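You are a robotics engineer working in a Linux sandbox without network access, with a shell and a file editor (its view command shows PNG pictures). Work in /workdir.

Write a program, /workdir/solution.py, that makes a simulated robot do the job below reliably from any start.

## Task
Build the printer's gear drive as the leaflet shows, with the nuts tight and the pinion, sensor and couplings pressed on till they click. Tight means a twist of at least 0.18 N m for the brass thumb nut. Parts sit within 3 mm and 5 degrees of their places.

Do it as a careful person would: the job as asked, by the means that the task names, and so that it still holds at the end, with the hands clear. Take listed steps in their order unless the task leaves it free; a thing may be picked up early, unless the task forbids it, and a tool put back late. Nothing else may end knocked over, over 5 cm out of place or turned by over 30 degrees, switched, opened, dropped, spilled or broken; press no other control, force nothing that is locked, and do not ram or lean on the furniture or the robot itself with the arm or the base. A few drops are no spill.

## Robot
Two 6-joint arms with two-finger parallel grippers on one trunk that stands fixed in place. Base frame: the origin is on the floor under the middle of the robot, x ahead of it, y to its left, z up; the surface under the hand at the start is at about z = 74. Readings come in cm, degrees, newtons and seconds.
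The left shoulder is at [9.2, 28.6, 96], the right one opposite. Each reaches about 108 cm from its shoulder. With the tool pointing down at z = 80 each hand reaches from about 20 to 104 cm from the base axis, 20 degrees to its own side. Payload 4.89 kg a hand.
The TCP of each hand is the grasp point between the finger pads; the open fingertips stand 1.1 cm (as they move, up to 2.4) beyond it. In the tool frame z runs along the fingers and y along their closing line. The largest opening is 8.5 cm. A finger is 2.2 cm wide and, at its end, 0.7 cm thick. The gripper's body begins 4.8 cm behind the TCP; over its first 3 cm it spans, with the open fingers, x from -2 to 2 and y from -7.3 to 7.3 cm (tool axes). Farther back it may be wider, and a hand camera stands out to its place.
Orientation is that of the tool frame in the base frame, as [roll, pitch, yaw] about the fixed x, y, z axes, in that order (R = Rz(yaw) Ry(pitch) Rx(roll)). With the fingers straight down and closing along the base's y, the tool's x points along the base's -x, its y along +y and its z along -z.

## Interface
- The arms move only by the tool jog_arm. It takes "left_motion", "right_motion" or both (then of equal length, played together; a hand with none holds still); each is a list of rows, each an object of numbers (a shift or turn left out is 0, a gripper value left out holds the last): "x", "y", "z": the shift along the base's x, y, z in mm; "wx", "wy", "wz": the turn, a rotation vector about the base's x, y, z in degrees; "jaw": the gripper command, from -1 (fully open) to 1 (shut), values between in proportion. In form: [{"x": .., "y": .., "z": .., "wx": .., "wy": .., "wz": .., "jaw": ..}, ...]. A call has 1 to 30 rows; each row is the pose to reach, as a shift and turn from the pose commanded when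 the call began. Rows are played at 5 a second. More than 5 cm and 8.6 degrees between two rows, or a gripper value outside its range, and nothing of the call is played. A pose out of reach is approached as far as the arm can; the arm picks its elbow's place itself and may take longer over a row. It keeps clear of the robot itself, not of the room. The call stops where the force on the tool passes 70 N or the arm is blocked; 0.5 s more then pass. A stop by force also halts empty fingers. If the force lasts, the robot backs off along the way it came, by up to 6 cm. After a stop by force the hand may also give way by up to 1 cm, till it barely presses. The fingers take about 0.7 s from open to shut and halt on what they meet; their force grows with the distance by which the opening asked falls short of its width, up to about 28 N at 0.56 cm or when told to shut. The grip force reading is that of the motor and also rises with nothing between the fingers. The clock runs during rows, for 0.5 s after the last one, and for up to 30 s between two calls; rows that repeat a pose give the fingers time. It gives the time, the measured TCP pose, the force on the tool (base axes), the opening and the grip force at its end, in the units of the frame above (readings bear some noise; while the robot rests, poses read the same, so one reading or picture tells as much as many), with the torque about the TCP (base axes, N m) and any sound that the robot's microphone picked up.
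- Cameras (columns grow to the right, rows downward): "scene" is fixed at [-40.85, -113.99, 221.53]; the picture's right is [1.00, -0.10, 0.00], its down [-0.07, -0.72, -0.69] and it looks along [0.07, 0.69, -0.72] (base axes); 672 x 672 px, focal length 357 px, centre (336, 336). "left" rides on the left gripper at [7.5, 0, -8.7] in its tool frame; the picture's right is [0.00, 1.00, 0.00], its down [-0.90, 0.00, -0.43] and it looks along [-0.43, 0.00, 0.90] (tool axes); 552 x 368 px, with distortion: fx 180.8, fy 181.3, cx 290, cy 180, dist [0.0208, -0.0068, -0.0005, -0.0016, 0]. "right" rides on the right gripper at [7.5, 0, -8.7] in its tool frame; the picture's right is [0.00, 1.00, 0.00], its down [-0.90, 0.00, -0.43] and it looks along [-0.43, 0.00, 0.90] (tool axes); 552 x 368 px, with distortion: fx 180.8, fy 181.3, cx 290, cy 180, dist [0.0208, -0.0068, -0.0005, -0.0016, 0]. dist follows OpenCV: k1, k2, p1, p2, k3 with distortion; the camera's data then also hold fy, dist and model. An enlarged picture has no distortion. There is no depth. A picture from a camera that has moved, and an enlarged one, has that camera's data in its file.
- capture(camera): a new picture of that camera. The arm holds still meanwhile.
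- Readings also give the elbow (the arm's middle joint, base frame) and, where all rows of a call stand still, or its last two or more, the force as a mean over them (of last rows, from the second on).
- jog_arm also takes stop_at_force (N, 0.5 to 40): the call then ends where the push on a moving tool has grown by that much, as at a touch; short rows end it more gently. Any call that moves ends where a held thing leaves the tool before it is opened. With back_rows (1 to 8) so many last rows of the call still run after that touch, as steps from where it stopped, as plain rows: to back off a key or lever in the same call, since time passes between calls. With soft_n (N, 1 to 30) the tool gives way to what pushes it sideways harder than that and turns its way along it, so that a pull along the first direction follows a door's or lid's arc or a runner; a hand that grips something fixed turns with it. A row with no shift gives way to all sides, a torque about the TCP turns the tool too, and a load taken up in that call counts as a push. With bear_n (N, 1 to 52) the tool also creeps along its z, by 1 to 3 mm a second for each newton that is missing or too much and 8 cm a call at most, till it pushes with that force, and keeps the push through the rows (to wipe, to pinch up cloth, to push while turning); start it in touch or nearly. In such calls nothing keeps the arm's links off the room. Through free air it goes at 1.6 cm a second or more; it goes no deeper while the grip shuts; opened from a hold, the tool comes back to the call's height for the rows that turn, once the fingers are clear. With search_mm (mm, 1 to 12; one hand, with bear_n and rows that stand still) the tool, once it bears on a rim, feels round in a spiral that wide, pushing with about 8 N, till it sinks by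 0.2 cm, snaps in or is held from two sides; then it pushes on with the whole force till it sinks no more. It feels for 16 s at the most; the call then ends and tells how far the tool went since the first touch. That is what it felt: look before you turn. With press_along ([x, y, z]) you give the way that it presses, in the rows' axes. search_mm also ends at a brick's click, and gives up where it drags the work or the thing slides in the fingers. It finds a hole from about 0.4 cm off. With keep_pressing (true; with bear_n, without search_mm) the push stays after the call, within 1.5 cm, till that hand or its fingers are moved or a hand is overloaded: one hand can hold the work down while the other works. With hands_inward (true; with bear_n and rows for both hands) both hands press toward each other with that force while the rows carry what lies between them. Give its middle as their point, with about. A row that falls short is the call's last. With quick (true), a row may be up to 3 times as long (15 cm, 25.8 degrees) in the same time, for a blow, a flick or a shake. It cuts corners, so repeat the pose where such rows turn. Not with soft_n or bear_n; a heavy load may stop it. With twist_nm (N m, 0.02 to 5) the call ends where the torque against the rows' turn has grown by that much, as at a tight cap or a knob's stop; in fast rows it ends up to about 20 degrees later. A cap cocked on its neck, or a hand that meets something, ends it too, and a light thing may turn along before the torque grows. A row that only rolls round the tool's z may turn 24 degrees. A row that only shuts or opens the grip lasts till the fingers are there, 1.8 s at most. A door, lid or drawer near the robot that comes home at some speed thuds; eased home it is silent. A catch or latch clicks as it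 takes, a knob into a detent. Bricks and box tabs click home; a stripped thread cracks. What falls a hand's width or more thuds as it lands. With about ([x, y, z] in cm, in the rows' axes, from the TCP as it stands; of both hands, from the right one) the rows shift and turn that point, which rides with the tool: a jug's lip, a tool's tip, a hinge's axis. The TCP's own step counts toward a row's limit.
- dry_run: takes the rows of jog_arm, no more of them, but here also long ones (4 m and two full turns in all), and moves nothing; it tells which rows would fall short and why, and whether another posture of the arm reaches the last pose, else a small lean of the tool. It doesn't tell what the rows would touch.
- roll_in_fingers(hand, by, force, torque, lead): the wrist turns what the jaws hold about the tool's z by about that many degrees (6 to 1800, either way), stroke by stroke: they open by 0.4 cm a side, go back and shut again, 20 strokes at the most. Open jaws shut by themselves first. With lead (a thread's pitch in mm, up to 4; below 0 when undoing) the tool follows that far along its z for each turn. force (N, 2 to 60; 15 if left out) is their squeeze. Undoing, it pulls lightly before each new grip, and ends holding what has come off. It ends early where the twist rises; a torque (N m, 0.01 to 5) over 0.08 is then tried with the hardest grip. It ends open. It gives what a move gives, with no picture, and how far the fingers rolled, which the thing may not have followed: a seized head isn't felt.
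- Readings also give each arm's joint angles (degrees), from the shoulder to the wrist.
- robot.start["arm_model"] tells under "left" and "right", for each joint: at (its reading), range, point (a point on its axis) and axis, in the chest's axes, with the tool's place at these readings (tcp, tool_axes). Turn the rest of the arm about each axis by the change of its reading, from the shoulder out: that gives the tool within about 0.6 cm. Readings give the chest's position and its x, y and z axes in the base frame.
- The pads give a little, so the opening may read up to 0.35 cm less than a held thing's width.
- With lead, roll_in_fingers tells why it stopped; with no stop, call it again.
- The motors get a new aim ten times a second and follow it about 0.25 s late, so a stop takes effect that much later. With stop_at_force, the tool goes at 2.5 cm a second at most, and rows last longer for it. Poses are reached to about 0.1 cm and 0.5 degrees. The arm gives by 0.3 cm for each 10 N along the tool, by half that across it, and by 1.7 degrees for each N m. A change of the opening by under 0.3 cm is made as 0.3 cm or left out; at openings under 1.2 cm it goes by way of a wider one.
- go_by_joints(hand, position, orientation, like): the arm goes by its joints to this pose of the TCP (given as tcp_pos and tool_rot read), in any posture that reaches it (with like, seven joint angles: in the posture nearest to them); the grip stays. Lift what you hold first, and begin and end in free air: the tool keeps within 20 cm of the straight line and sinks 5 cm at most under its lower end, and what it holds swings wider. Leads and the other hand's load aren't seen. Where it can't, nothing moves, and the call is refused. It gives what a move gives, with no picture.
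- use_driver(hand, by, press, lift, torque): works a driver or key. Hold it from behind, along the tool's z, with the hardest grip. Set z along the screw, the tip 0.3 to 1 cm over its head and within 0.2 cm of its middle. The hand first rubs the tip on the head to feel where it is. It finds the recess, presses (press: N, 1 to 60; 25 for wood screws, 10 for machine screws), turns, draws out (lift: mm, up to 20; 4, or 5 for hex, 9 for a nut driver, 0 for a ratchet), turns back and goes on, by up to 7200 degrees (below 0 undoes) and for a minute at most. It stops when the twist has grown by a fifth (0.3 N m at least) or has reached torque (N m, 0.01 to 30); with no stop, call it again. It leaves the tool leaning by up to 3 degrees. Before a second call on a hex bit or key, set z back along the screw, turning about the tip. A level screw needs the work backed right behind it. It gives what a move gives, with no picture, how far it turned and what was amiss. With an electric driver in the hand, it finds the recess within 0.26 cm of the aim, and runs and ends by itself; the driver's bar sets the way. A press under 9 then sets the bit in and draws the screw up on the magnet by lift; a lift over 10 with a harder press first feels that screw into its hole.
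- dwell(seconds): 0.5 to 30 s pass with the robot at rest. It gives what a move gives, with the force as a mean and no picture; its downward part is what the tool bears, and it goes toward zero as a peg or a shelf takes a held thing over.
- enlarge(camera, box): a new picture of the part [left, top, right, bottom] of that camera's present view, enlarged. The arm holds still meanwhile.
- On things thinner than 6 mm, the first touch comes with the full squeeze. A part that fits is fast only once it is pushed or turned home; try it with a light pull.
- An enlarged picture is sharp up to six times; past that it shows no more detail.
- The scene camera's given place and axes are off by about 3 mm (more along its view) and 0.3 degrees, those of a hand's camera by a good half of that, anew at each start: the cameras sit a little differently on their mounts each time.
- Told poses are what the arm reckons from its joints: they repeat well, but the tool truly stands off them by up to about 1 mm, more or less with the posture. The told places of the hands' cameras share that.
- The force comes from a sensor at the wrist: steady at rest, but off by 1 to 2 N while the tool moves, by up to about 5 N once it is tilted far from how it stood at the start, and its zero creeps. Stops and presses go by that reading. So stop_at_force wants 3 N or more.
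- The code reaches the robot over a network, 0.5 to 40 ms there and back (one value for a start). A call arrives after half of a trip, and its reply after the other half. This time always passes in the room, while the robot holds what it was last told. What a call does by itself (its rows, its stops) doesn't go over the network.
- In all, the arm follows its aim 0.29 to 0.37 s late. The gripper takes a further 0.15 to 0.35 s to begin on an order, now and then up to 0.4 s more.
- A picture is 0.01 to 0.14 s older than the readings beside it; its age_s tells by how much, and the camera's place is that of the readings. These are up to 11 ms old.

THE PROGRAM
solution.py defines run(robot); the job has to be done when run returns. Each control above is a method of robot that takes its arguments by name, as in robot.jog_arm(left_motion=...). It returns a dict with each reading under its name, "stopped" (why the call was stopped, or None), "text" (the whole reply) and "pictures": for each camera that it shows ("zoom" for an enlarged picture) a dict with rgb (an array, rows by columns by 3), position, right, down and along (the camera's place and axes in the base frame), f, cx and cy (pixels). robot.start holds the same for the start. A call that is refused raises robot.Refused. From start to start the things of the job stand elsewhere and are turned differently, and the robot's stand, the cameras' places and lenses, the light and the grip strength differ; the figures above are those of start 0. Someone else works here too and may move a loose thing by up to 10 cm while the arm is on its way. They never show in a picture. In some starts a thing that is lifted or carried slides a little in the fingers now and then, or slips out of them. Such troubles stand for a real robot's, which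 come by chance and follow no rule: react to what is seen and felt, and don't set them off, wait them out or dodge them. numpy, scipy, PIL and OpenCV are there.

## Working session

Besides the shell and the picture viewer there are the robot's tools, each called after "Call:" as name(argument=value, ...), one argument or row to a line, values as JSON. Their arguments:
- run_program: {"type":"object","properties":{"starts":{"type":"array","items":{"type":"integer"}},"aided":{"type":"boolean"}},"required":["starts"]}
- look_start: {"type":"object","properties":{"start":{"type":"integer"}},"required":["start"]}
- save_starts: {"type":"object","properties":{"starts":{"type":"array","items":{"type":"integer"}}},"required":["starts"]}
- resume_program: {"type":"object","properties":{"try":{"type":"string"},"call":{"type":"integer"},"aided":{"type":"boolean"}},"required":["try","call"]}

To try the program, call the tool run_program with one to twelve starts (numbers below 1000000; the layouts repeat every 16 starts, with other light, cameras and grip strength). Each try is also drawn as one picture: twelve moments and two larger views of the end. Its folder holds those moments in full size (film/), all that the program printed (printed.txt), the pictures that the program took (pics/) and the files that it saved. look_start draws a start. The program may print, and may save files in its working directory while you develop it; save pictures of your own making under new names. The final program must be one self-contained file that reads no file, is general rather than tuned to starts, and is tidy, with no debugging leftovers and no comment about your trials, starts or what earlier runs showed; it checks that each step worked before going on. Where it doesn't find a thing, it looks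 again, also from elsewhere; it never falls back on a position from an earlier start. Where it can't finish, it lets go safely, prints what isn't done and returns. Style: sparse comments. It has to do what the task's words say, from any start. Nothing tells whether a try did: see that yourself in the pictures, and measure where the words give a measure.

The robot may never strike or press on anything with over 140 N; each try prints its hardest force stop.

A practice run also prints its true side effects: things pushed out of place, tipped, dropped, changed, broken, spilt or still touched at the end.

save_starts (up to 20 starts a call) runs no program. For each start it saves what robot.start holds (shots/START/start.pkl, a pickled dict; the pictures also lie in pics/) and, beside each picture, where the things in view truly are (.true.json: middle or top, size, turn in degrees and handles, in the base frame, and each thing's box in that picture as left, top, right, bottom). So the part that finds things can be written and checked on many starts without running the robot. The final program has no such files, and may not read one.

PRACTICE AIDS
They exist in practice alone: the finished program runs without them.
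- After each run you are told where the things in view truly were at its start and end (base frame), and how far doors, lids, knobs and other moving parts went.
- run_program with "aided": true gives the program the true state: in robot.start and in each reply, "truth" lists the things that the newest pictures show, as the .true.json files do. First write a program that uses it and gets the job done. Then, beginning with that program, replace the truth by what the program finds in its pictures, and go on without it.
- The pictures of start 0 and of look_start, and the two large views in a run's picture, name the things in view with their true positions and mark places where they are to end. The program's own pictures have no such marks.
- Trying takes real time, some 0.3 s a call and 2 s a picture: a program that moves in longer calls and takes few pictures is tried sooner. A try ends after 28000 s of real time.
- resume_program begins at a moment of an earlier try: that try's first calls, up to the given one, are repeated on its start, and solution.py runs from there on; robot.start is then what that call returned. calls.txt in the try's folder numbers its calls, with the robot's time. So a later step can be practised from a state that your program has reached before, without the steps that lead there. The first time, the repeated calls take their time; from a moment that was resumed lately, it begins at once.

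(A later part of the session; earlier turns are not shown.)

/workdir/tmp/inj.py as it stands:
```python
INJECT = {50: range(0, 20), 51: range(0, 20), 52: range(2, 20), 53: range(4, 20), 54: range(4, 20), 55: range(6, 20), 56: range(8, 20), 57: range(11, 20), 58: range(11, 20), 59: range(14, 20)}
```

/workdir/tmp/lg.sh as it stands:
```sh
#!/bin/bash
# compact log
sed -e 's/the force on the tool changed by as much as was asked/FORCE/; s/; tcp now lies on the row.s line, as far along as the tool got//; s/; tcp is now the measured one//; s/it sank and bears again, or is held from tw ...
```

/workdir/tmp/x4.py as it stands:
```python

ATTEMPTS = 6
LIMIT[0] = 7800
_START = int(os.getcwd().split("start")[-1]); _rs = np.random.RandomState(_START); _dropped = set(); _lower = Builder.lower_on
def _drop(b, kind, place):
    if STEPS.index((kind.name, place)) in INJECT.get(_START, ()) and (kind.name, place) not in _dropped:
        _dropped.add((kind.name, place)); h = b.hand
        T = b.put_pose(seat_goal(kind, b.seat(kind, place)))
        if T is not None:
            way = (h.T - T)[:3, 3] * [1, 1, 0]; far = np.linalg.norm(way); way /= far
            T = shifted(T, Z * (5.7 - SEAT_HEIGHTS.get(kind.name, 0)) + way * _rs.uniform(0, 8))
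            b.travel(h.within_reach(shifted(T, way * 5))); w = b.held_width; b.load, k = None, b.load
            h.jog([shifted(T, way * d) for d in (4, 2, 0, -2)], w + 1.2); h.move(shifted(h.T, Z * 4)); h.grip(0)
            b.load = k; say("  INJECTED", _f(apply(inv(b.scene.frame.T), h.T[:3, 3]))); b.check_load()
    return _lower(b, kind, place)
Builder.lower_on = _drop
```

Call:
run_program(
  starts=[50,51,52,53,54,55,56,57,58,59,60,61],
)

```text
start 50: the program ran to its end; ended at 1392 s after 593 calls; force stops 0; side effects: none; picture: runs/016_start50/film.png
truly, at the start (base frame, cm): main gear middle [89.2, 22.2, 75.9], turned -172.0 degrees; bridge gear middle [74.3, 36.6, 76.0], turned -74.0 degrees; step gear middle [89.7, 15.8, 75.9], turned -179.0 degrees; drum gear middle [73.0, 19.4, 75.9], turned -90.0 degrees; idler gear middle [84.1, 30.8, 75.9], turned -52.0 degrees; reduction gear middle [94.6, 30.2, 75.8], turned 70.0 degrees; relay gear middle [81.2, 16.4, 75.9], turned -52.0 degrees; fuser gear middle [82.0, 22.9, 75.9], turned -24.0 degrees; clutch gear middle [75.0, 28.5, 75.9], turned 28.0 degrees; gear cover middle [93.3, -35.6, 76.3], turned 4.0 degrees; spacer sleeve middle [88.4, -16.1, 74.6], turned 179.0 degrees; spacer sleeve middle [78.6, -21.3, 76.0], turned 63.0 degrees; spacer sleeve middle [87.8, -22.9, 76.0], turned -132.0 degrees; brass thumb nut middle [71.6, -21.0, 75.3], turned -89.0 degrees; brass thumb nut middle [71.7, -26.8, 75.3], turned -89.0 degrees; brass thumb nut middle [59.4, -37.6, 74.7], turned 18.0 degrees
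truly, at the end (base frame, cm): main gear middle [80.5, -3.4, 78.3], turned -71.0 degrees; bridge gear middle [79.2, -6.3, 78.3], turned 68.0 degrees; step gear middle [82.2, -8.3, 78.3], turned 115.0 degrees; drum gear middle [85.7, -5.4, 78.3], turned -113.0 degrees; idler gear middle [78.5, 1.3, 78.3], turned -171.0 degrees; reduction gear middle [82.5, 2.7, 78.3], turned -42.0 degrees; relay gear middle [81.2, 5.6, 78.3], turned -11.0 degrees; fuser gear middle [84.6, 6.2, 78.3], turned 4.0 degrees; clutch gear middle [77.9, 6.5, 78.3], turned 11.0 degrees; gear cover middle [93.3, -35.6, 76.3], turned 4.0 degrees; spacer sleeve middle [81.9, 9.3, 78.4], turned 154.0 degrees; spacer sleeve middle [79.5, -16.8, 74.6], turned -94.0 degrees; brass thumb nut middle [71.6, -21.0, 75.3], turned -89.0 degrees; brass thumb nut middle [71.7, -26.8, 75.3], turned -89.0 degrees; brass thumb nut middle [59.4, -37.6, 74.7], turned 18.0 degrees; drive coupling middle [57.8, -28.1, 74.7], turned 140.0 degrees
sensor for tab: it slipped out of the fingers
pinion for pinion: it slipped out of the fingers
pinion for pinion: it slipped out of the fingers
idler for idler: it slipped out of the fingers
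main for main: it slipped out of the fingers
main for main: it isn't where it was seen
drum for drum: it slipped out of the fingers
step for step: it slipped out of the fingers
bridge for bridge: it slipped out of the fingers
reduction for reduction: it slipped out of the fingers
clutch for clutch: it slipped out of the fingers
fuser for fuser: it slipped out of the fingers
relay for relay: it slipped out of the fingers
sleeve for left stud: it slipped out of the fingers
sleeve for back stud: it slipped out of the fingers
sleeve for back stud: it can't be gripped as it lies
sleeve for back stud: it can't be gripped as it lies
sleeve for back stud: it can't be gripped as it lies
sleeve for back stud: it isn't where it was seen
sleeve for back stud: it can't be gripped as it lies
Stopped: the sleeve couldn't be fitted. Not done: sleeve (back stud), sleeve (front stud), cover (studs), nut (left stud), nut (back stud), nut (front stud), coupling (fuser), coupling (drum)

start 51: the program ran to its end; ended at 183 s after 92 calls; force stops 0; side effects: none; picture: runs/016_start51/film.png
truly, at the start (base frame, cm): main gear middle [81.4, 30.9, 75.9], turned 108.0 degrees; bridge gear middle [69.5, 38.1, 75.9], turned 42.0 degrees; step gear middle [83.1, 21.4, 75.9], turned 1.0 degrees; drum gear middle [73.0, 19.4, 75.9], turned -90.0 degrees; idler gear middle [93.2, 39.6, 75.9], turned 67.0 degrees; reduction gear middle [92.8, 21.5, 75.9], turned 74.0 degrees; relay gear middle [79.2, 37.2, 76.0], turned -180.0 degrees; fuser gear middle [91.7, 11.2, 75.3], turned -161.0 degrees; clutch gear middle [69.7, 29.9, 75.9], turned 149.0 degrees; gear cover middle [87.4, -30.8, 76.5], turned -90.0 degrees; spacer sleeve middle [74.3, -30.7, 76.0],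 turned -98.0 degrees; spacer sleeve middle [79.0, -29.8, 76.0], turned 104.0 degrees; spacer sleeve middle [76.2, -16.5, 75.4], turned -70.0 degrees; brass thumb nut middle [71.6, -20.0, 75.3], turned -90.0 degrees; brass thumb nut middle [71.6, -25.8, 75.3], turned -90.0 degrees; brass thumb nut middle [51.6, -29.8, 74.7], turned 8.0 degrees
truly, at the end (base frame, cm): main gear middle [81.4, 30.9, 75.9], turned 108.0 degrees; bridge gear middle [69.5, 38.1, 75.9], turned 42.0 degrees; step gear middle [83.1, 21.4, 75.9], turned 1.0 degrees; drum gear middle [73.0, 19.4, 75.9], turned -90.0 degrees; idler gear middle [93.2, 39.6, 75.9], turned 67.0 degrees; reduction gear middle [92.8, 21.5, 75.9], turned 74.0 degrees; relay gear middle [79.2, 37.2, 76.0], turned -180.0 degrees; fuser gear middle [91.7, 11.2, 75.3], turned -161.0 degrees; clutch gear middle [69.7, 29.9, 75.9], turned 149.0 degrees; gear cover middle [87.4, -30.8, 76.5], turned -90.0 degrees; spacer sleeve middle [74.3, -30.7, 76.0], turned -98.0 degrees; spacer sleeve middle [79.0, -29.8, 76.0], turned 104.0 degrees; spacer sleeve middle [76.2, -16.5, 75.4], turned -70.0 degrees; brass thumb nut middle [71.6, -20.0, 75.3], turned -90.0 degrees; brass thumb nut middle [71.6, -25.8, 75.3], turned -90.0 degrees; brass thumb nut middle [51.6, -29.8, 74.7], turned 8.0 degrees
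sensor for tab: it can't be gripped as it lies
sensor for tab: it can't be gripped as it lies
sensor for tab: it can't be gripped as it lies
sensor for tab: it can't be gripped as it lies
sensor for tab: it isn't where it was seen
sensor for tab: it slipped out of the fingers
Stopped: the sensor couldn't be fitted. Not done: sensor (tab), pinion (pinion), idler (idler), main (main), drum (drum), step (step), bridge (bridge), reduction (reduction), clutch (clutch), fuser (fuser), relay (relay), sleeve (left stud), sleeve (back stud), sleeve (front stud), cover (studs), nut (left stud), nut (back stud), nut (front stud), coupling (fuser), coupling (drum)

start 52: the program ran to its end; ended at 1520 s after 683 calls; force stops 0; side effects: none; picture: runs/016_start52/film.png
truly, at the start (base frame, cm): main gear middle [81.4, 33.2, 75.9], turned -90.0 degrees; bridge gear middle [70.5, 41.3, 75.9], turned 93.0 degrees; step gear middle [90.6, 26.8, 75.9], turned 69.0 degrees; drum gear middle [73.0, 24.4, 75.9], turned -90.0 degrees; idler gear middle [87.6, 39.4, 75.9], turned 118.0 degrees; reduction gear middle [89.8, 33.2, 75.9], turned -90.0 degrees; relay gear middle [78.6, 44.2, 75.9], turned 176.0 degrees; fuser gear middle [90.9, 46.4, 75.9], turned -1.0 degrees; clutch gear middle [74.7, 33.5, 75.9], turned 83.0 degrees; gear cover middle [88.5, -25.8, 76.5], turned 99.0 degrees; spacer sleeve middle [75.3, -16.6, 76.0], turned -54.0 degrees; spacer sleeve middle [77.7, -41.5, 74.6], turned -175.0 degrees; spacer sleeve middle [76.3, -21.4, 76.0], turned -59.0 degrees; brass thumb nut middle [71.6, -15.0, 75.3], turned -90.0 degrees; brass thumb nut middle [71.6, -20.8, 75.3], turned -90.0 degrees; brass thumb nut middle [60.6, -22.0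, 74.7], turned -83.0 degrees
truly, at the end (base frame, cm): main gear middle [80.5, 1.7, 78.3], turned -50.0 degrees; bridge gear middle [79.2, -1.2, 78.3], turned -172.0 degrees; step gear middle [82.1, -3.3, 78.3], turned 154.0 degrees; drum gear middle [85.6, -0.4, 78.3], turned -146.0 degrees; idler gear middle [78.5, 6.3, 78.3], turned -37.0 degrees; reduction gear middle [82.5, 7.7, 78.3], turned -151.0 degrees; relay gear middle [81.1, 10.6, 78.3], turned 108.0 degrees; fuser gear middle [84.6, 11.2, 78.3], turned -173.0 degrees; clutch gear middle [77.9, 11.5, 78.3], turned 51.0 degrees; gear cover middle [88.5, -25.8, 76.5], turned 99.0 degrees; spacer sleeve middle [81.9, 14.3, 78.4], turned 84.0 degrees; spacer sleeve middle [86.2, -6.5, 78.4], turned -143.0 degrees; spacer sleeve middle [82.0, -15.7, 77.1], turned 23.0 degrees; brass thumb nut middle [71.6, -15.0, 75.3], turned -90.0 degrees; brass thumb nut middle [71.6, -20.8, 75.3], turned -90.0 degrees; brass thumb nut middle [60.6, -22.0, 74.7], turned -83.0 degrees
idler for idler: it slipped out of the fingers
main for main: it slipped out of the fingers
drum for drum: it slipped out of the fingers
step for step: it slipped out of the fingers
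bridge for bridge: it slipped out of the fingers
reduction for reduction: it slipped out of the fingers
reduction for reduction: it isn't where it was seen
reduction for reduction: it slipped out of the fingers
clutch for clutch: it slipped out of the fingers
fuser for fuser: it slipped out of the fingers
relay for relay: it slipped out of the fingers
sleeve for left stud: it slipped out of the fingers
sleeve for left stud: it isn't where it was seen
sleeve for left stud: it isn't where it was seen
sleeve for back stud: it slipped out of the fingers
sleeve for back stud: it isn't where it was seen
sleeve for back stud: it isn't where it was seen
sleeve for front stud: it slipped out of the fingers
sleeve for front stud: it wasn't found
sleeve for front stud: it wasn't found
sleeve for front stud: it isn't where it was seen
sleeve for front stud: it can't be gripped as it lies
sleeve for front stud: it wasn't found
Stopped: the sleeve couldn't be fitted. Not done: sleeve (front stud), cover (studs), nut (left stud), nut (back stud), nut (front stud), coupling (fuser), coupling (drum)

start 53: the program ran to its end; ended at 2500 s after 954 calls; force stops 0; side effects: none; picture: runs/016_start53/film.png
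truly, at the start (base frame, cm): main gear middle [78.6, 29.4, 75.9], turned -8.0 degrees; bridge gear middle [70.0, 39.6, 75.9], turned -139.0 degrees; step gear middle [91.0, 14.8, 75.9], turned -176.0 degrees; drum gear middle [73.0, 19.4, 75.9], turned -90.0 degrees; idler gear middle [90.7, 34.1, 75.9], turned -176.0 degrees; reduction gear middle [89.8, 28.2, 75.9], turned -90.0 degrees; relay gear middle [81.8, 22.6, 75.9], turned 33.0 degrees; fuser gear middle [83.4, 38.8, 75.9], turned -52.0 degrees; clutch gear middle [71.2, 25.0, 75.9], turned 174.0 degrees; gear cover middle [87.4, -30.8, 76.5], turned -90.0 degrees; spacer sleeve middle [73.2, -30.2, 76.0], turned 127.0 degrees; spacer sleeve middle [81.3, -15.0, 74.6], turned -6.0 degrees; spacer sleeve middle [78.1, -46.9, 74.6], turned 177.0 degrees; brass thumb nut middle [71.6, -20.0, 75.3], turned -90.0 degrees; brass thumb nut middle [71.6, -25.8, 75.3], turned -90.0 degrees; brass thumb nut middle [64.1, -33.9, 74.7], turned 5.0 degrees
truly, at the end (base frame, cm): main gear middle [80.3, -3.4, 78.3], turned -53.0 degrees; bridge gear middle [78.9, -6.2, 78.3], turned 61.0 degrees; step gear middle [81.7, -8.4, 78.3], turned 33.0 degrees; drum gear middle [85.3, -5.5, 78.3], turned -50.0 degrees; idler gear middle [78.4, 1.2, 78.3], turned 82.0 degrees; reduction gear middle [82.3, 2.6, 78.3], turned -110.0 degrees; relay gear middle [81.0, 5.6, 78.3], turned -54.0 degrees; fuser gear middle [84.5, 6.1, 78.3], turned 74.0 degrees; clutch gear middle [77.8, 6.5, 78.3], turned 99.0 degrees; gear cover middle [81.6, -1.4, 80.9], turned -91.0 degrees; spacer sleeve middle [81.9, 9.3, 78.4], turned 171.0 degrees; spacer sleeve middle [77.1, -11.5, 78.4], turned -100.0 degrees; spacer sleeve middle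 [85.9, -11.6, 78.4], turned -131.0 degrees; brass thumb nut middle [85.9, -11.6, 80.8], turned -122.0 degrees; brass thumb nut middle [81.8, 9.2, 80.8], turned -32.0 degrees; brass thumb nut middle [65.9, -0.1, 74.7], turned -135.0 degrees
drum for drum: it slipped out of the fingers
step for step: it slipped out of the fingers
bridge for bridge: it slipped out of the fingers
bridge for bridge: it isn't where it was seen
reduction for reduction: it slipped out of the fingers
clutch for clutch: it slipped out of the fingers
fuser for fuser: it slipped out of the fingers
relay for relay: it slipped out of the fingers
sleeve for left stud: it isn't where it was seen
sleeve for left stud: it isn't where it was seen
sleeve for left stud: it slipped out of the fingers
sleeve for back stud: it isn't where it was seen
sleeve for back stud: it slipped out of the fingers
sleeve for back stud: it isn't where it was seen
sleeve for front stud: it isn't where it was seen
sleeve for front stud: it isn't where it was seen
sleeve for front stud: it isn't where it was seen
sleeve for front stud: it slipped out of the fingers
cover for studs: it slipped out of the fingers
nut for left stud: it slipped out of the fingers
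nut for back stud: it slipped out of the fingers
nut for front stud: it slipped out of the fingers
nut for front stud: it didn't go on
nut for front stud: it didn't go on
nut for front stud: the place can't be reached
nut for front stud: it didn't go on
nut for front stud: it didn't go on
Stopped: the nut couldn't be fitted. Not done: nut (front stud), coupling (fuser), coupling (drum)

start 54: the program ran to its end; ended at 686 s after 300 calls; force stops 0; side effects: none; picture: runs/016_start54/film.png
truly, at the start (base frame, cm): main gear middle [81.8, 39.3, 75.9], turned -51.0 degrees; bridge gear middle [72.3, 37.9, 75.9], turned -173.0 degrees; step gear middle [89.8, 47.4, 75.8], turned -150.0 degrees; drum gear middle [93.2, 25.6, 75.9], turned -1.0 degrees; idler gear middle [93.6, 39.8, 75.9], turned 28.0 degrees; reduction gear middle [71.4, 47.7, 75.7], turned -101.0 degrees; relay gear middle [81.4, 24.4, 75.9], turned -90.0 degrees; fuser gear middle [78.3, 46.6, 75.9], turned 104.0 degrees; clutch gear middle [71.9, 30.7, 75.9], turned -139.0 degrees; gear cover middle [87.4, -25.8, 76.5], turned -90.0 degrees; spacer sleeve middle [76.2, -18.7, 76.0], turned -5.0 degrees; spacer sleeve middle [75.7, -25.8, 76.0], turned 166.0 degrees; brass thumb nut middle [71.6, -15.0, 75.3], turned -90.0 degrees; brass thumb nut middle [60.1, -19.0, 74.7], turned -129.0 degrees; brass thumb nut middle [58.0, -29.3, 74.7], turned -76.0 degrees; drive coupling middle [63.7, -30.9, 74.7], turned 102.0 degrees
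truly, at the end (base frame, cm): main gear middle [80.4, 1.6, 78.3], turned -51.0 degrees; bridge gear middle [79.0, -1.3, 78.3], turned 173.0 degrees; step gear middle [81.9, -3.3, 78.3], turned 166.0 degrees; drum gear middle [85.5, -0.4, 78.3], turned -33.0 degrees; idler gear middle [78.4, 6.3, 78.3], turned -79.0 degrees; reduction gear middle [61.8, -0.5, 75.3], turned -17.0 degrees; relay gear middle [81.4, 24.5, 75.9], turned -90.0 degrees; fuser gear middle [78.3, 46.6, 75.9], turned 104.0 degrees; clutch gear middle [71.9, 30.7, 75.9], turned -139.0 degrees; gear cover middle [87.4, -25.8, 76.5], turned -90.0 degrees; spacer sleeve middle [76.2, -18.7, 76.0], turned -5.0 degrees; spacer sleeve middle [75.7, -25.8, 76.0], turned 166.0 degrees; spacer sleeve middle [83.3, -40.0, 75.4], turned -33.0 degrees; brass thumb nut middle [71.6, -15.0, 75.3], turned -90.0 degrees; brass thumb nut middle [60.1, -19.0, 74.7], turned -129.0 degrees; brass thumb nut middle [58.0, -29.3, 74.7], turned -76.0 degrees
drum for drum: it slipped out of the fingers
step for step: it slipped out of the fingers
bridge for bridge: it slipped out of the fingers
reduction for reduction: it slipped out of the fingers
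reduction for reduction: it slipped out of the fingers
reduction for reduction: it can't be gripped as it lies
reduction for reduction: it can't be gripped as it lies
reduction for reduction: it can't be gripped as it lies
reduction for reduction: it can't be gripped as it lies
Stopped: the reduction couldn't be fitted. Not done: reduction (reduction), clutch (clutch), fuser (fuser), relay (relay), sleeve (left stud), sleeve (back stud), sleeve (front stud), cover (studs), nut (left stud), nut (back stud), nut (front stud), coupling (fuser), coupling (drum)

start 55: the program ran to its end; ended at 1235 s after 498 calls; force stops 0; side effects: none; picture: runs/016_start55/film.png
truly, at the start (base frame, cm): main gear middle [80.5, 36.3, 75.9], turned 17.0 degrees; bridge gear middle [69.4, 44.1, 75.9], turned 150.0 degrees; step gear middle [80.5, 26.8, 75.9], turned 57.0 degrees; drum gear middle [73.0, 24.4, 75.9], turned -90.0 degrees; idler gear middle [80.2, 47.9, 75.7], turned -88.0 degrees; reduction gear middle [93.0, 38.1, 75.9], turned -115.0 degrees; relay gear middle [93.2, 47.5, 75.3], turned 176.0 degrees; fuser gear middle [90.0, 30.6, 75.9], turned 65.0 degrees; clutch gear middle [73.3, 35.3, 75.9], turned -11.0 degrees; gear cover middle [93.9, -29.9, 76.3], turned -3.0 degrees; spacer sleeve middle [78.8, -24.9, 76.0], turned -167.0 degrees; spacer sleeve middle [87.0, -20.8, 76.0], turned -73.0 degrees; spacer sleeve middle [78.4, -11.6, 75.4], turned -158.0 degrees; brass thumb nut middle [78.3, -35.4, 75.3], turned -178.0 degrees; brass thumb nut middle [71.6, -20.8, 75.3], turned -90.0 degrees; brass thumb nut middle [51.6, -33.5, 74.7], turned 34.0 degrees
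truly, at the end (base frame, cm): main gear middle [80.7, 1.7, 78.3], turned 17.0 degrees; bridge gear middle [79.3, -1.2, 78.3], turned 156.0 degrees; step gear middle [82.2, -3.3, 78.3], turned 56.0 degrees; drum gear middle [85.8, -0.4, 78.3], turned -88.0 degrees; idler gear middle [78.7, 6.3, 78.3], turned -166.0 degrees; reduction gear middle [82.7, 7.7, 78.3], turned -171.0 degrees; relay gear middle [81.4, 10.7, 78.3], turned 122.0 degrees; fuser gear middle [84.8, 11.2, 78.3], turned -91.0 degrees; clutch gear middle [78.0, 11.6, 78.3], turned 1.0 degrees; gear cover middle [93.9, -29.9, 76.3], turned -3.0 degrees; spacer sleeve middle [78.6, 9.1, 77.6], turned -117.0 degrees; spacer sleeve middle [82.2, 14.4, 78.4], turned -8.0 degrees; spacer sleeve middle [74.9, -10.8, 74.6], turned -124.0 degrees; brass thumb nut middle [78.3, -35.4, 75.3], turned -178.0 degrees; brass thumb nut middle [71.6, -20.8, 75.3], turned -90.0 degrees; brass thumb nut middle [51.6, -33.5, 74.7], turned 34.0 degrees
bridge for bridge: it slipped out of the fingers
reduction for reduction: it slipped out of the fingers
clutch for clutch: it slipped out of the fingers
fuser for fuser: it slipped out of the fingers
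relay for relay: it slipped out of the fingers
sleeve for left stud: it slipped out of the fingers
sleeve for left stud: it can't be gripped as it lies
sleeve for left stud: it can't be gripped as it lies
sleeve for left stud: it can't be gripped as it lies
sleeve for left stud: it can't be gripped as it lies
sleeve for back stud: it can't be gripped as it lies
sleeve for back stud: it can't be gripped as it lies
sleeve for back stud: it can't be gripped as it lies
sleeve for back stud: it isn't where it was seen
sleeve for back stud: it isn't where it was seen
sleeve for back stud: it slipped out of the fingers
Stopped: the sleeve couldn't be fitted. Not done: sleeve (back stud), sleeve (front stud), cover (studs), nut (left stud), nut (back stud), nut (front stud), coupling (fuser), coupling (drum)

start 56: the program ran to its end; ended at 1961 s after 723 calls; force stops 0; side effects: none; picture: runs/016_start56/film.png
truly, at the start (base frame, cm): main gear middle [80.6, 27.8, 75.9], turned -142.0 degrees; bridge gear middle [71.3, 35.8, 75.9], turned 44.0 degrees; step gear middle [83.9, 11.8, 75.9], turned -173.0 degrees; drum gear middle [74.3, 15.3, 75.9], turned -88.0 degrees; idler gear middle [84.5, 37.6, 75.9], turned 76.0 degrees; reduction gear middle [93.5, 36.0, 75.9], turned 159.0 degrees; relay gear middle [82.4, 18.3, 75.9], turned 74.0 degrees; fuser gear middle [93.3, 14.2, 75.9], turned 47.0 degrees; clutch gear middle [67.5, 26.1, 75.3], turned -74.0 degrees; gear cover middle [87.4, -35.8, 76.5], turned -90.0 degrees; spacer sleeve middle [73.0, -30.6, 76.0], turned -79.0 degrees; spacer sleeve middle [77.9, -26.9, 76.0], turned 48.0 degrees; spacer sleeve middle [77.2, -34.2, 76.0], turned -90.0 degrees; brass thumb nut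 middle [75.8, -21.4, 74.8], turned -171.0 degrees; brass thumb nut middle [59.3, -31.7, 74.7], turned 0.0 degrees; brass thumb nut middle [68.0, -47.9, 75.0], turned 162.0 degrees
truly, at the end (base frame, cm): main gear middle [80.3, -8.3, 78.3], turned -156.0 degrees; bridge gear middle [79.0, -11.2, 78.3], turned -14.0 degrees; step gear middle [82.0, -13.2, 78.3], turned 129.0 degrees; drum gear middle [85.5, -10.3, 78.3], turned -56.0 degrees; idler gear middle [78.3, -3.7, 78.3], turned 16.0 degrees; reduction gear middle [82.2, -2.2, 78.3], turned 175.0 degrees; relay gear middle [80.9, 0.7, 78.3], turned 64.0 degrees; fuser gear middle [84.3, 1.3, 78.3], turned 113.0 degrees; clutch gear middle [77.5, 1.5, 78.3], turned -105.0 degrees; gear cover middle [81.6, -6.2, 80.9], turned -90.0 degrees; spacer sleeve middle [77.4, -16.5, 78.4], turned 59.0 degrees; spacer sleeve middle [86.2, -16.4, 78.4], turned 63.0 degrees; spacer sleeve middle [81.5, 4.4, 78.4], turned -109.0 degrees; brass thumb nut middle [86.2, -16.4, 80.8], turned 8.0 degrees; brass thumb nut middle [81.6, 4.4, 80.8], turned -31.0 degrees; brass thumb nut middle [77.4, -16.5, 80.8], turned 97.0 degrees
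pinion for pinion: it isn't where it was seen
clutch for clutch: it slipped out of the fingers
fuser for fuser: it slipped out of the fingers
relay for relay: it slipped out of the fingers
sleeve for left stud: it slipped out of the fingers
sleeve for back stud: it slipped out of the fingers
sleeve for front stud: it slipped out of the fingers
cover for studs: it slipped out of the fingers
nut for left stud: it slipped out of the fingers
nut for back stud: it slipped out of the fingers
nut for front stud: it slipped out of the fingers
nut for front stud: it didn't go on
coupling for fuser: it slipped out of the fingers
coupling for fuser: it isn't where it was seen
coupling for fuser: it isn't where it was seen
coupling for fuser: it isn't where it was seen
coupling for fuser: it isn't where it was seen
coupling for drum: it slipped out of the fingers
coupling for drum: it isn't where it was seen
coupling for drum: it isn't where it was seen
coupling for drum: it isn't where it was seen
coupling for drum: it isn't where it was seen
coupling for drum: it isn't where it was seen
Stopped: the coupling couldn't be fitted. Not done: coupling (drum)

start 57: the program ran to its end; ended at 1856 s after 623 calls; force stops 0; side effects: none; picture: runs/016_start57/film.png
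truly, at the start (base frame, cm): main gear middle [83.2, 37.4, 75.8], turned -85.0 degrees; bridge gear middle [72.6, 36.2, 75.9], turned 3.0 degrees; step gear middle [89.1, 16.6, 75.9], turned -2.0 degrees; drum gear middle [73.0, 14.4, 75.9], turned -90.0 degrees; idler gear middle [92.5, 32.8, 75.9], turned -25.0 degrees; reduction gear middle [92.4, 26.2, 75.9], turned -104.0 degrees; relay gear middle [79.8, 15.4, 76.0], turned 80.0 degrees; fuser gear middle [85.4, 29.3, 75.9], turned -27.0 degrees; clutch gear middle [71.5, 21.9, 75.9], turned 5.0 degrees; gear cover middle [87.4, -35.8, 76.5], turned -90.0 degrees; spacer sleeve middle [85.0, -19.7, 74.6], turned -178.0 degrees; spacer sleeve middle [74.1, -32.8, 76.0], turned 175.0 degrees; spacer sleeve middle [79.1, -30.8, 76.0], turned 156.0 degrees; brass thumb nut middle [78.5, -26.7, 75.3], turned 73.0 degrees; brass thumb nut middle [70.0, -31.4, 75.3], turned -16.0 degrees; brass thumb nut middle [56.6, -36.9, 74.7], turned 28.0 degrees
truly, at the end (base frame, cm): main gear middle [80.5, -8.3, 78.3], turned -114.0 degrees; bridge gear middle [79.1, -11.3, 78.3], turned -55.0 degrees; step gear middle [82.0, -13.3, 78.3], turned -56.0 degrees; drum gear middle [85.5, -10.3, 78.3], turned -55.0 degrees; idler gear middle [78.4, -3.7, 78.3], turned -129.0 degrees; reduction gear middle [82.4, -2.3, 78.3], turned -166.0 degrees; relay gear middle [81.0, 0.6, 78.3], turned 71.0 degrees; fuser gear middle [84.5, 1.2, 78.3], turned 6.0 degrees; clutch gear middle [77.7, 1.5, 78.3], turned 6.0 degrees; gear cover middle [81.8, -6.2, 80.9], turned -89.0 degrees; spacer sleeve middle [77.4, -16.4, 78.4], turned 173.0 degrees; spacer sleeve middle [86.2, -16.4, 78.4], turned -7.0 degrees; spacer sleeve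 middle [81.7, 4.3, 78.4], turned -144.0 degrees; brass thumb nut middle [77.4, -16.5, 80.8], turned 83.0 degrees; brass thumb nut middle [81.8, 4.3, 80.8], turned -34.0 degrees; brass thumb nut middle [86.2, -16.5, 80.8], turned 145.0 degrees
sleeve for left stud: it slipped out of the fingers
sleeve for back stud: it slipped out of the fingers
sleeve for front stud: it slipped out of the fingers
cover for studs: it slipped out of the fingers
nut for left stud: it slipped out of the fingers
nut for back stud: it slipped out of the fingers
nut for front stud: it slipped out of the fingers
coupling for fuser: it slipped out of the fingers
coupling for drum: it slipped out of the fingers

start 58: the program ran to its end; ended at 1263 s after 597 calls; force stops 0; side effects: none; picture: runs/016_start58/film.png
truly, at the start (base frame, cm): main gear middle [86.4, 23.2, 75.9], turned -90.0 degrees; bridge gear middle [75.9, 36.0, 75.9], turned -162.0 degrees; step gear middle [95.4, 18.9, 75.9], turned -173.0 degrees; drum gear middle [78.0, 14.4, 75.9], turned -90.0 degrees; idler gear middle [99.4, 28.7, 75.8], turned 48.0 degrees; reduction gear middle [88.7, 33.8, 75.9], turned -179.0 degrees; relay gear middle [88.1, 15.8, 76.0], turned 44.0 degrees; fuser gear middle [82.3, 38.0, 75.3], turned 161.0 degrees; clutch gear middle [80.8, 29.1, 75.9], turned 26.0 degrees; gear cover middle [92.4, -35.8, 76.5], turned -90.0 degrees; spacer sleeve middle [80.8, -30.2, 76.0], turned 114.0 degrees; spacer sleeve middle [79.5, -35.2, 76.0], turned -177.0 degrees; spacer sleeve middle [88.1, -50.0, 75.4], turned 102.0 degrees; brass thumb nut middle [76.6, -25.0, 75.3], turned -90.0 degrees; brass thumb nut middle [62.5, -27.1, 74.7], turned 92.0 degrees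; brass thumb nut middle [67.2, -36.6, 74.7], turned -112.0 degrees
truly, at the end (base frame, cm): main gear middle [85.3, -8.5, 78.3], turned -146.0 degrees; bridge gear middle [83.9, -11.4, 78.3], turned 173.0 degrees; step gear middle [86.9, -13.4, 78.3], turned 128.0 degrees; drum gear middle [90.5, -10.5, 78.3], turned -100.0 degrees; idler gear middle [83.3, -3.9, 78.3], turned 27.0 degrees; reduction gear middle [87.3, -2.4, 78.3], turned 176.0 degrees; relay gear middle [85.9, 0.4, 78.3], turned 3.0 degrees; fuser gear middle [89.3, 1.1, 78.3], turned 83.0 degrees; clutch gear middle [82.6, 1.3, 78.3], turned -104.0 degrees; gear cover middle [92.4, -35.8, 76.5], turned -90.0 degrees; spacer sleeve middle [86.6, 4.2, 78.4], turned 81.0 degrees; spacer sleeve middle [91.1, -16.6, 78.4], turned 172.0 degrees; spacer sleeve middle [90.2, -24.5, 77.1], turned 157.0 degrees; brass thumb nut middle [76.6, -25.0, 75.3], turned -90.0 degrees; brass thumb nut middle [62.5, -27.1, 74.7], turned 92.0 degrees; brass thumb nut middle [67.2, -36.6, 74.7], turned -112.0 degrees
clutch for clutch: it slipped out of the fingers
clutch for clutch: it slipped out of the fingers
sleeve for left stud: it slipped out of the fingers
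sleeve for back stud: it slipped out of the fingers
sleeve for front stud: it wasn't found
sleeve for front stud: it wasn't found
sleeve for front stud: it wasn't found
sleeve for front stud: it wasn't found
sleeve for front stud: it wasn't found
sleeve for front stud: it wasn't found
Stopped: the sleeve couldn't be fitted. Not done: sleeve (front stud), cover (studs), nut (left stud), nut (back stud), nut (front stud), coupling (fuser), coupling (drum)

start 59: the program ran to its end; ended at 1342 s after 493 calls; force stops 0; side effects: none; picture: runs/016_start59/film.png
truly, at the start (base frame, cm): main gear middle [93.2, 46.4, 75.9], turned -84.0 degrees; bridge gear middle [69.0, 46.7, 75.9], turned 163.0 degrees; step gear middle [82.9, 34.8, 75.9], turned -9.0 degrees; drum gear middle [73.0, 29.4, 75.9], turned -90.0 degrees; idler gear middle [86.7, 47.6, 75.9], turned -79.0 degrees; reduction gear middle [89.8, 38.2, 75.9], turned -90.0 degrees; relay gear middle [81.6, 26.8, 75.9], turned 119.0 degrees; fuser gear middle [87.8, 29.5, 75.9], turned 171.0 degrees; clutch gear middle [75.6, 40.7, 75.9], turned 16.0 degrees; gear cover middle [87.4, -20.8, 76.5], turned -90.0 degrees; spacer sleeve middle [77.2, -10.0, 76.0], turned -90.0 degrees; spacer sleeve middle [77.2, -14.6, 76.0], turned -90.0 degrees; spacer sleeve middle [81.2, -6.3, 75.4], turned -175.0 degrees; brass thumb nut middle [71.6, -10.0, 75.3], turned -90.0 degrees; brass thumb nut middle [71.6, -15.8, 75.3], turned -90.0 degrees; brass thumb nut middle [61.3, -19.7, 74.7], turned -158.0 degrees
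truly, at the end (base frame, cm): main gear middle [80.1, -11.4, 78.3], turned -124.0 degrees; bridge gear middle [77.6, -13.4, 78.3], turned 60.0 degrees; step gear middle [79.3, -16.5, 78.3], turned -35.0 degrees; drum gear middle [83.8, -15.5, 78.3], turned -112.0 degrees; idler gear middle [80.3, -6.4, 78.3], turned 150.0 degrees; reduction gear middle [84.5, -6.8, 78.3], turned -105.0 degrees; relay gear middle [84.6, -3.6, 78.3], turned 68.0 degrees; fuser gear middle [87.9, -4.6, 78.3], turned 167.0 degrees; clutch gear middle [82.0, -1.4, 78.3], turned -15.0 degrees; gear cover middle [82.1, -10.1, 80.9], turned -116.0 degrees; spacer sleeve middle [81.6, -21.3, 78.4], turned -165.0 degrees; spacer sleeve middle [73.7, -17.3, 78.4], turned -136.0 degrees; spacer sleeve middle [86.9, -0.6, 78.4], turned -68.0 degrees; brass thumb nut middle [68.9, -23.1, 75.3], turned -104.0 degrees; brass thumb nut middle [86.9, -0.6, 80.8], turned -129.0 degrees; brass thumb nut middle [73.3, -22.9, 75.3], turned 152.0 degrees
main for main: it isn't where it was seen
relay for relay: it isn't where it was seen
cover for studs: it slipped out of the fingers
cover for studs: it isn't where it was seen
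nut for left stud: it slipped out of the fingers
nut for back stud: it slipped out of the fingers
nut for back stud: the arm was stopped on its way
nut for back stud: the arm was stopped on its way
nut for back stud: it slipped out of the fingers
nut for back stud: it slipped out of the fingers
nut for back stud: it isn't where it was seen
Stopped: the nut couldn't be fitted. Not done: nut (back stud), nut (front stud), coupling (fuser), coupling (drum)

start 60: the program ran to its end; ended at 1563 s after 480 calls; force stops 0; side effects: none; picture: runs/016_start60/film.png
truly, at the start (base frame, cm): main gear middle [86.1, 34.4, 75.9], turned 171.0 degrees; bridge gear middle [78.0, 37.0, 75.9], turned -90.0 degrees; step gear middle [93.0, 34.4, 75.9], turned -93.0 degrees; drum gear middle [78.0, 19.4, 75.9], turned -90.0 degrees; idler gear middle [100.1, 38.3, 75.7], turned 174.0 degrees; reduction gear middle [93.8, 41.4, 75.9], turned 103.0 degrees; relay gear middle [89.0, 26.3, 75.9], turned 37.0 degrees; fuser gear middle [85.2, 45.1, 75.3], turned -162.0 degrees; clutch gear middle [80.2, 26.7, 75.9], turned -10.0 degrees; gear cover middle [92.4, -30.8, 76.5], turned -90.0 degrees; spacer sleeve middle [79.0, -32.2, 76.0], turned 90.0 degrees; spacer sleeve middle [83.1, -27.8, 76.0], turned -127.0 degrees; spacer sleeve middle [89.9, -15.0, 74.6], turned 6.0 degrees; brass thumb nut middle [82.3, -17.9, 75.3], turned 77.0 degrees; brass thumb nut middle [76.6, -25.8, 75.3], turned -90.0 degrees; brass thumb nut middle [61.3, -36.7, 74.7], turned -114.0 degrees
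truly, at the end (base frame, cm): main gear middle [85.4, -3.3, 78.3], turned 171.0 degrees; bridge gear middle [84.0, -6.2, 78.3], turned 148.0 degrees; step gear middle [87.0, -8.3, 78.3], turned -169.0 degrees; drum gear middle [90.6, -5.3, 78.3], turned -102.0 degrees; idler gear middle [83.4, 1.3, 78.3], turned 114.0 degrees; reduction gear middle [87.4, 2.7, 78.3], turned 115.0 degrees; relay gear middle [86.0, 5.6, 78.3], turned -50.0 degrees; fuser gear middle [89.5, 6.2, 78.3], turned -132.0 degrees; clutch gear middle [82.8, 6.5, 78.3], turned -40.0 degrees; gear cover middle [86.8, -1.2, 80.9], turned -91.0 degrees; spacer sleeve middle [91.2, -11.5, 78.4], turned 97.0 degrees; spacer sleeve middle [86.8, 9.4, 78.4], turned -97.0 degrees; spacer sleeve middle [82.3, -11.5, 78.4], turned -53.0 degrees; brass thumb nut middle [82.3, -11.5, 80.8], turned 17.0 degrees; brass thumb nut middle [86.8, 9.3, 80.8], turned -91.0 degrees; brass thumb nut middle [91.1, -11.5, 80.8], turned -130.0 degrees
bridge for bridge: it slipped out of the fingers
sleeve for back stud: it didn't go on

start 61: the program ran to its end; ended at 1486 s after 465 calls; force stops 0; side effects: none; picture: runs/016_start61/film.png
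truly, at the start (base frame, cm): main gear middle [81.4, 28.2, 75.9], turned -90.0 degrees; bridge gear middle [71.1, 38.9, 75.9], turned 13.0 degrees; step gear middle [87.7, 14.9, 75.9], turned -8.0 degrees; drum gear middle [73.0, 19.4, 75.9], turned -90.0 degrees; idler gear middle [88.7, 43.0, 75.6], turned -107.0 degrees; reduction gear middle [92.8, 27.3, 75.9], turned -104.0 degrees; relay gear middle [81.4, 19.4, 75.9], turned -90.0 degrees; fuser gear middle [86.2, 33.9, 75.9], turned 105.0 degrees; clutch gear middle [74.9, 28.8, 75.9], turned 20.0 degrees; gear cover middle [87.4, -30.8, 76.5], turned -90.0 degrees; spacer sleeve middle [76.6, -22.7, 76.0], turned -171.0 degrees; spacer sleeve middle [75.5, -26.0, 76.0], turned 146.0 degrees; spacer sleeve middle [74.2, -35.2, 76.0], turned 136.0 degrees; brass thumb nut middle [71.6, -20.0, 75.3], turned -90.0 degrees; brass thumb nut middle [71.6, -25.8, 75.3], turned -90.0 degrees; brass thumb nut middle [71.1, -43.1, 75.3], turned -39.0 degrees
truly, at the end (base frame, cm): main gear middle [79.9, -3.5, 78.3], turned -139.0 degrees; bridge gear middle [78.6, -6.5, 78.3], turned -78.0 degrees; step gear middle [81.5, -8.5, 78.3], turned -68.0 degrees; drum gear middle [85.1, -5.6, 78.3], turned -101.0 degrees; idler gear middle [77.9, 1.1, 78.3], turned 143.0 degrees; reduction gear middle [81.9, 2.5, 78.3], turned -169.0 degrees; relay gear middle [80.5, 5.4, 78.3], turned -140.0 degrees; fuser gear middle [84.0, 6.0, 78.3], turned 48.0 degrees; clutch gear middle [77.2, 6.3, 78.3], turned -2.0 degrees; gear cover middle [81.2, -1.5, 80.9], turned -90.0 degrees; spacer sleeve middle [81.3, 9.1, 78.4], turned -143.0 degrees; spacer sleeve middle [85.7, -11.7, 78.4], turned 145.0 degrees; spacer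 sleeve middle [76.9, -11.7, 78.4], turned 129.0 degrees; brass thumb nut middle [81.3, 9.1, 80.8], turned -99.0 degrees; brass thumb nut middle [85.7, -11.7, 80.8], turned -106.0 degrees; brass thumb nut middle [76.9, -11.7, 80.8], turned -41.0 degrees
clutch for clutch: it isn't where it was seen
```

```bash
cd /workdir
tmp/lg.sh 016_start51 | cut -c1-200 | head -70
```

```text
[18 23s] find_frame 0.78 [81.89, -1.07, 77.0]
[18 23s] find_frame 0.78 [81.96, -1.43, 77.0]
[27 41s] left {'stop_at_force': 3} [76.1, 3.55, 79.38] F [0.1, -0.5, 0.7] Tz 0.02 w 0.0 FORCE
[38 63s] right {'stop_at_force': 3} [76.11, 3.71, 79.37] F [0.6, -0.4, 1.4] Tz 0.0 w 0.0 FORCE
[41 76s] frame [81.92, -1.31] 0.23 sc 0.79
[41 76s] prepared [81.92, -1.31, 77.0] [[0.0, 0.0, 0.02], [0.03, -0.01, 0.03]] missing []
[41 76s] == sensor tab
[41 76s] plan ('right', 'seat', 'cost 1.84 w 2.6 tilt 7 lean 7 tip [0.17, 0.0, 1.09]')
[43 80s] examine 1 sensor [77.54, -44.91, 74.16] tilt 90 sc 0.62
[43 80s] plan None
[43 80s] !! pick it can't be gripped as it lies
[45 85s] frame [81.9, -1.33] 0.19 sc 0.81
[45 85s] review ['fuser [91.58, 11.17, 75.59] tilt 54 sc 0.72', 'sleeve [76.19, -16.45, 75.4] tilt 1 sc 0.85']
[45 85s] found sensor [77.54, -44.91, 74.16] tilt 90 sc 0.62 missing 0
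[45 85s] plan None
[47 89s] examine 1 sensor [77.54, -44.9, 74.18] tilt 90 sc 0.66
[47 89s] plan None
[47 89s] !! pick it can't be gripped as it lies
[49 93s] frame [81.89, -1.31] 0.22 sc 0.80
[49 93s] review ['fuser [91.58, 11.17, 75.59] tilt 54 sc 0.72', 'sleeve [76.19, -16.45, 75.4] tilt 1 sc 0.85']
[49 93s] found sensor [77.54, -44.9, 74.18] tilt 90 sc 0.66 missing 0
[49 93s] plan None
[51 97s] examine 1 sensor [77.54, -44.89, 74.19] tilt 90 sc 0.64
[51 97s] plan None
[51 97s] !! pick it can't be gripped as it lies
[53 101s] frame [81.9, -1.31] 0.2 sc 0.80
[53 101s] review ['fuser [91.58, 11.17, 75.59] tilt 54 sc 0.72', 'sleeve [76.19, -16.45, 75.4] tilt 1 sc 0.85']
[53 101s] found sensor [77.54, -44.89, 74.19] tilt 90 sc 0.64 missing 0
[53 101s] plan None
[55 104s] examine 1 sensor [77.52, -44.9, 74.22] tilt 89 sc 0.70
[55 104s] plan None
[55 104s] !! pick it can't be gripped as it lies
[57 109s] frame [81.92, -1.32] 0.25 sc 0.80
[57 109s] review ['fuser [91.58, 11.17, 75.59] tilt 54 sc 0.72', 'sleeve [76.19, -16.45, 75.4] tilt 1 sc 0.85']
[57 109s] found sensor [77.52, -44.9, 74.22] tilt 89 sc 0.70 missing 0
[57 109s] plan None
[59 112s] examine 1 sensor [77.53, -44.88, 74.6] tilt 90 sc 0.59
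[59 112s] plan ('right', 'stand', 'cost 9.41 w 2.6 tilt 30 lean 60 tip [0.63, 0.0, 1.05]')
[61 116s] examine 2 GONE sensor [77.53, -44.88, 74.6] tilt 90 sc 0.59
[61 116s] !! pick it isn't where it was seen
[63 122s] frame [81.87, -1.31] 0.24 sc 0.80
[63 122s] review ['fuser [91.58, 11.17, 75.59] tilt 54 sc 0.72', 'sleeve [76.19, -16.45, 75.4] tilt 1 sc 0.85']
[65 125s] found sensor [69.88, -50.68, 74.55] tilt 90 sc 0.69 missing 0
[65 125s] plan ('right', 'stand', 'cost 7.84 w 2.6 tilt 30 lean 60 tip [0.35, 0.0, 1.24]')
[67 127s] examine 1 sensor [69.91, -50.58, 74.58] tilt 95 sc 0.75
[67 127s] plan ('right', 'stand', 'cost 8.18 w 2.6 tilt 35 lean 60 tip [0.35, 0.0, 1.24]')
[69 132s] examine 2 sensor [69.93, -50.54, 74.6] tilt 90 sc 0.68
[69 132s] plan ('right', 'stand', 'cost 7.52 w 2.6 tilt 30 lean 60 tip [0.2, 0.0, 1.5]')
[71 137s] right {'stop_at_force': 6} [68.34, -50.06, 76.83] F [0.2, 0.1, 2.0] Tz -0.01 w 3.57 
[75 146s] load w 2.61 [-0.02, 0.01, -0.03] [0.1, 0.8, 0.1]
[77 150s] right {'stop_at_force': 3} [60.13, -0.6, 76.8] F [0.4, 0.3, 0.0] Tz 0.05 w 2.61 FORCE
[79 154s] released [-23.82, 1.37, -2.89] tilt 0
[79 154s] found sensor [58.05, -0.04, 75.21] tilt 0 sc 0.60 missing 0
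[79 154s] plan ('right', 'seat', 'cost 2.07 w 2.6 tilt 7 lean 7 tip [-0.13, 0.0, 1.05]')
[81 157s] examine 1 sensor [58.0, -0.07, 75.11] tilt 1 sc 0.74
[81 157s] plan ('right', 'seat', 'cost 1.92 w 1.2 tilt 7 lean 7 tip [-0.0, -0.72, 0.96]')
[83 163s] examine 2 sensor [58.01, -0.04, 75.1] tilt 0 sc 0.67
[83 163s] plan ('right', 'seat', 'cost 1.86 w 1.2 tilt 7 lean 7 tip [-0.0, -0.73, 1.06]')
[85 169s] right {'stop_at_force': 6} [57.7, -1.03, 77.41] F [-0.1, -0.1, 0.8] Tz 0.01 w 2.2 
[91 179s] INJECTED [1.67, 0.39, 13.12]
[91 179s] !! fit_part it slipped out of the fingers
[91 179s] !! mount the sensor couldn't be fitted
[92 183s] end cpu 35 MB 208
```

```bash
cd /workdir/tmp && python3 rv.py 016_start51 43 45 59 61 2>&1 | tail -3; grep -i sensor ../shots/3/*.true.json | head -3; ls ../shots
```

```text
0
1
10
11
12
13
14
15
2
3
4
5
6
7
8
9grep: ../shots/3/*.true.json: No such file or directory
```

View /workdir/tmp/m0.png

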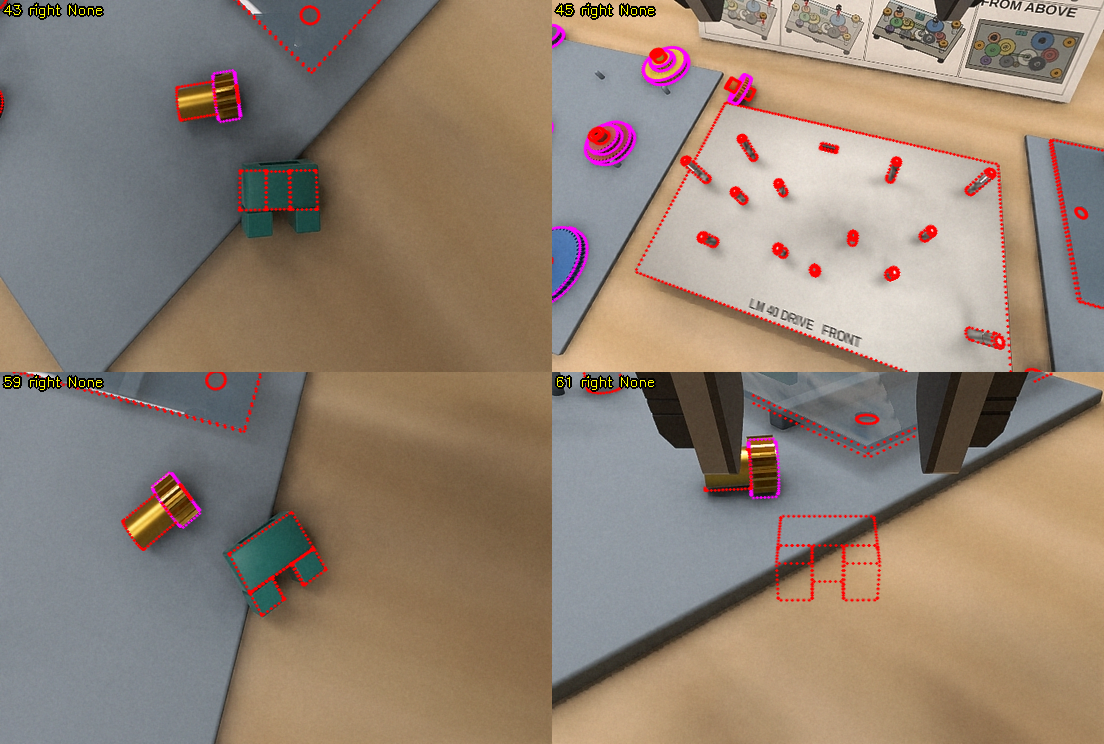

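```bash
cd /workdir; tmp/lg.sh 016_start50 | grep -A200 "== sleeve back" | grep -v "frame \[" | cut -c1-220 | head -60
```

```text
[551 1248s] == sleeve back stud
[551 1248s] plan ('right', 'seat', 'cost 0.87 w 1.4 tilt 1 lean 0 tip [0.0, 0.0, 1.6]')
[554 1256s] examine 1 sleeve [87.86, -22.93, 76.0] tilt 0 sc 0.96
[554 1256s] plan ('right', 'seat', 'cost 0.46 w 1.4 tilt 0 lean 0 tip [0.0, 0.0, 1.4]')
[556 1258s] examine 2 sleeve [87.89, -22.93, 76.0] tilt 0 sc 0.89
[556 1258s] plan ('right', 'seat', 'cost 0.39 w 1.4 tilt 0 lean 0 tip [0.0, 0.0, 1.4]')
[558 1262s] right {'stop_at_force': 6} [87.89, -22.93, 78.47] F [0.3, 0.5, 0.4] Tz -0.02 w 2.35 
[564 1272s] INJECTED [4.28, -9.38, 13.49]
[564 1272s] !! fit_part it slipped out of the fingers
[567 1280s] review ['sleeve [79.48, -16.85, 74.67] tilt 87 sc 0.65', 'sleeve [88.86, -16.04, 74.69] tilt 90 sc 0.52']
[567 1280s] found sleeve [79.48, -16.85, 74.67] tilt 87 sc 0.65 missing -1
[567 1280s] plan ('right', 'lay', 'cost 10.49 w 1.4 tilt 8 lean 90 tip [0.18, 0.0, 2.4]')
[570 1302s] examine 1 sleeve [79.47, -16.81, 74.69] tilt 90 sc 0.63
[570 1302s] plan None
[570 1302s] !! pick it can't be gripped as it lies
[573 1316s] review ['sleeve [88.84, -16.04, 74.69] tilt 90 sc 0.56', 'sleeve [79.43, -16.81, 74.69] tilt 90 sc 0.65']
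[573 1316s] found sleeve [79.43, -16.81, 74.69] tilt 90 sc 0.65 missing -1
[573 1316s] plan None
[576 1326s] examine 1 sleeve [79.48, -16.78, 74.69] tilt 90 sc 0.62
[576 1326s] plan None
[576 1326s] !! pick it can't be gripped as it lies
[579 1339s] review ['sleeve [88.84, -16.04, 74.69] tilt 90 sc 0.56', 'sleeve [79.46, -16.79, 74.69] tilt 90 sc 0.67']
[579 1339s] found sleeve [79.46, -16.79, 74.69] tilt 90 sc 0.67 missing -1
[579 1339s] plan None
[582 1349s] examine 1 sleeve [79.45, -16.8, 74.69] tilt 90 sc 0.61
[582 1349s] plan None
[582 1349s] !! pick it can't be gripped as it lies
[585 1362s] review ['sleeve [88.84, -16.04, 74.69] tilt 90 sc 0.56', 'sleeve [79.45, -16.78, 74.68] tilt 90 sc 0.65', 'sleeve [81.48, 8.54, 79.82] tilt 13 sc 0.65', 'sleeve [80.15, -2.81, 80.89] tilt 1 sc 0.53']
[585 1362s] found sleeve [80.15, -2.81, 80.89] tilt 1 sc 0.53 missing -3
[585 1362s] plan ('right', 'seat', 'cost 0.92 w 1.4 tilt 1 lean 0 tip [0.0, 0.0, 1.4]')
[587 1370s] examine 1 GONE sleeve [80.15, -2.81, 80.89] tilt 1 sc 0.53
[587 1370s] !! pick it isn't where it was seen
[589 1374s] review ['sleeve [88.84, -16.04, 74.69] tilt 90 sc 0.56', 'sleeve [79.45, -16.79, 74.69] tilt 90 sc 0.67', 'sleeve [81.47, 8.53, 79.82] tilt 13 sc 0.66']
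[589 1374s] found sleeve [79.45, -16.79, 74.69] tilt 90 sc 0.67 missing -2
[589 1374s] plan None
[592 1384s] examine 1 sleeve [79.49, -16.79, 74.69] tilt 90 sc 0.63
[592 1384s] plan None
[592 1384s] !! pick it can't be gripped as it lies
[592 1384s] !! mount the sleeve couldn't be fitted
[593 1392s] end cpu 338 MB 239
```

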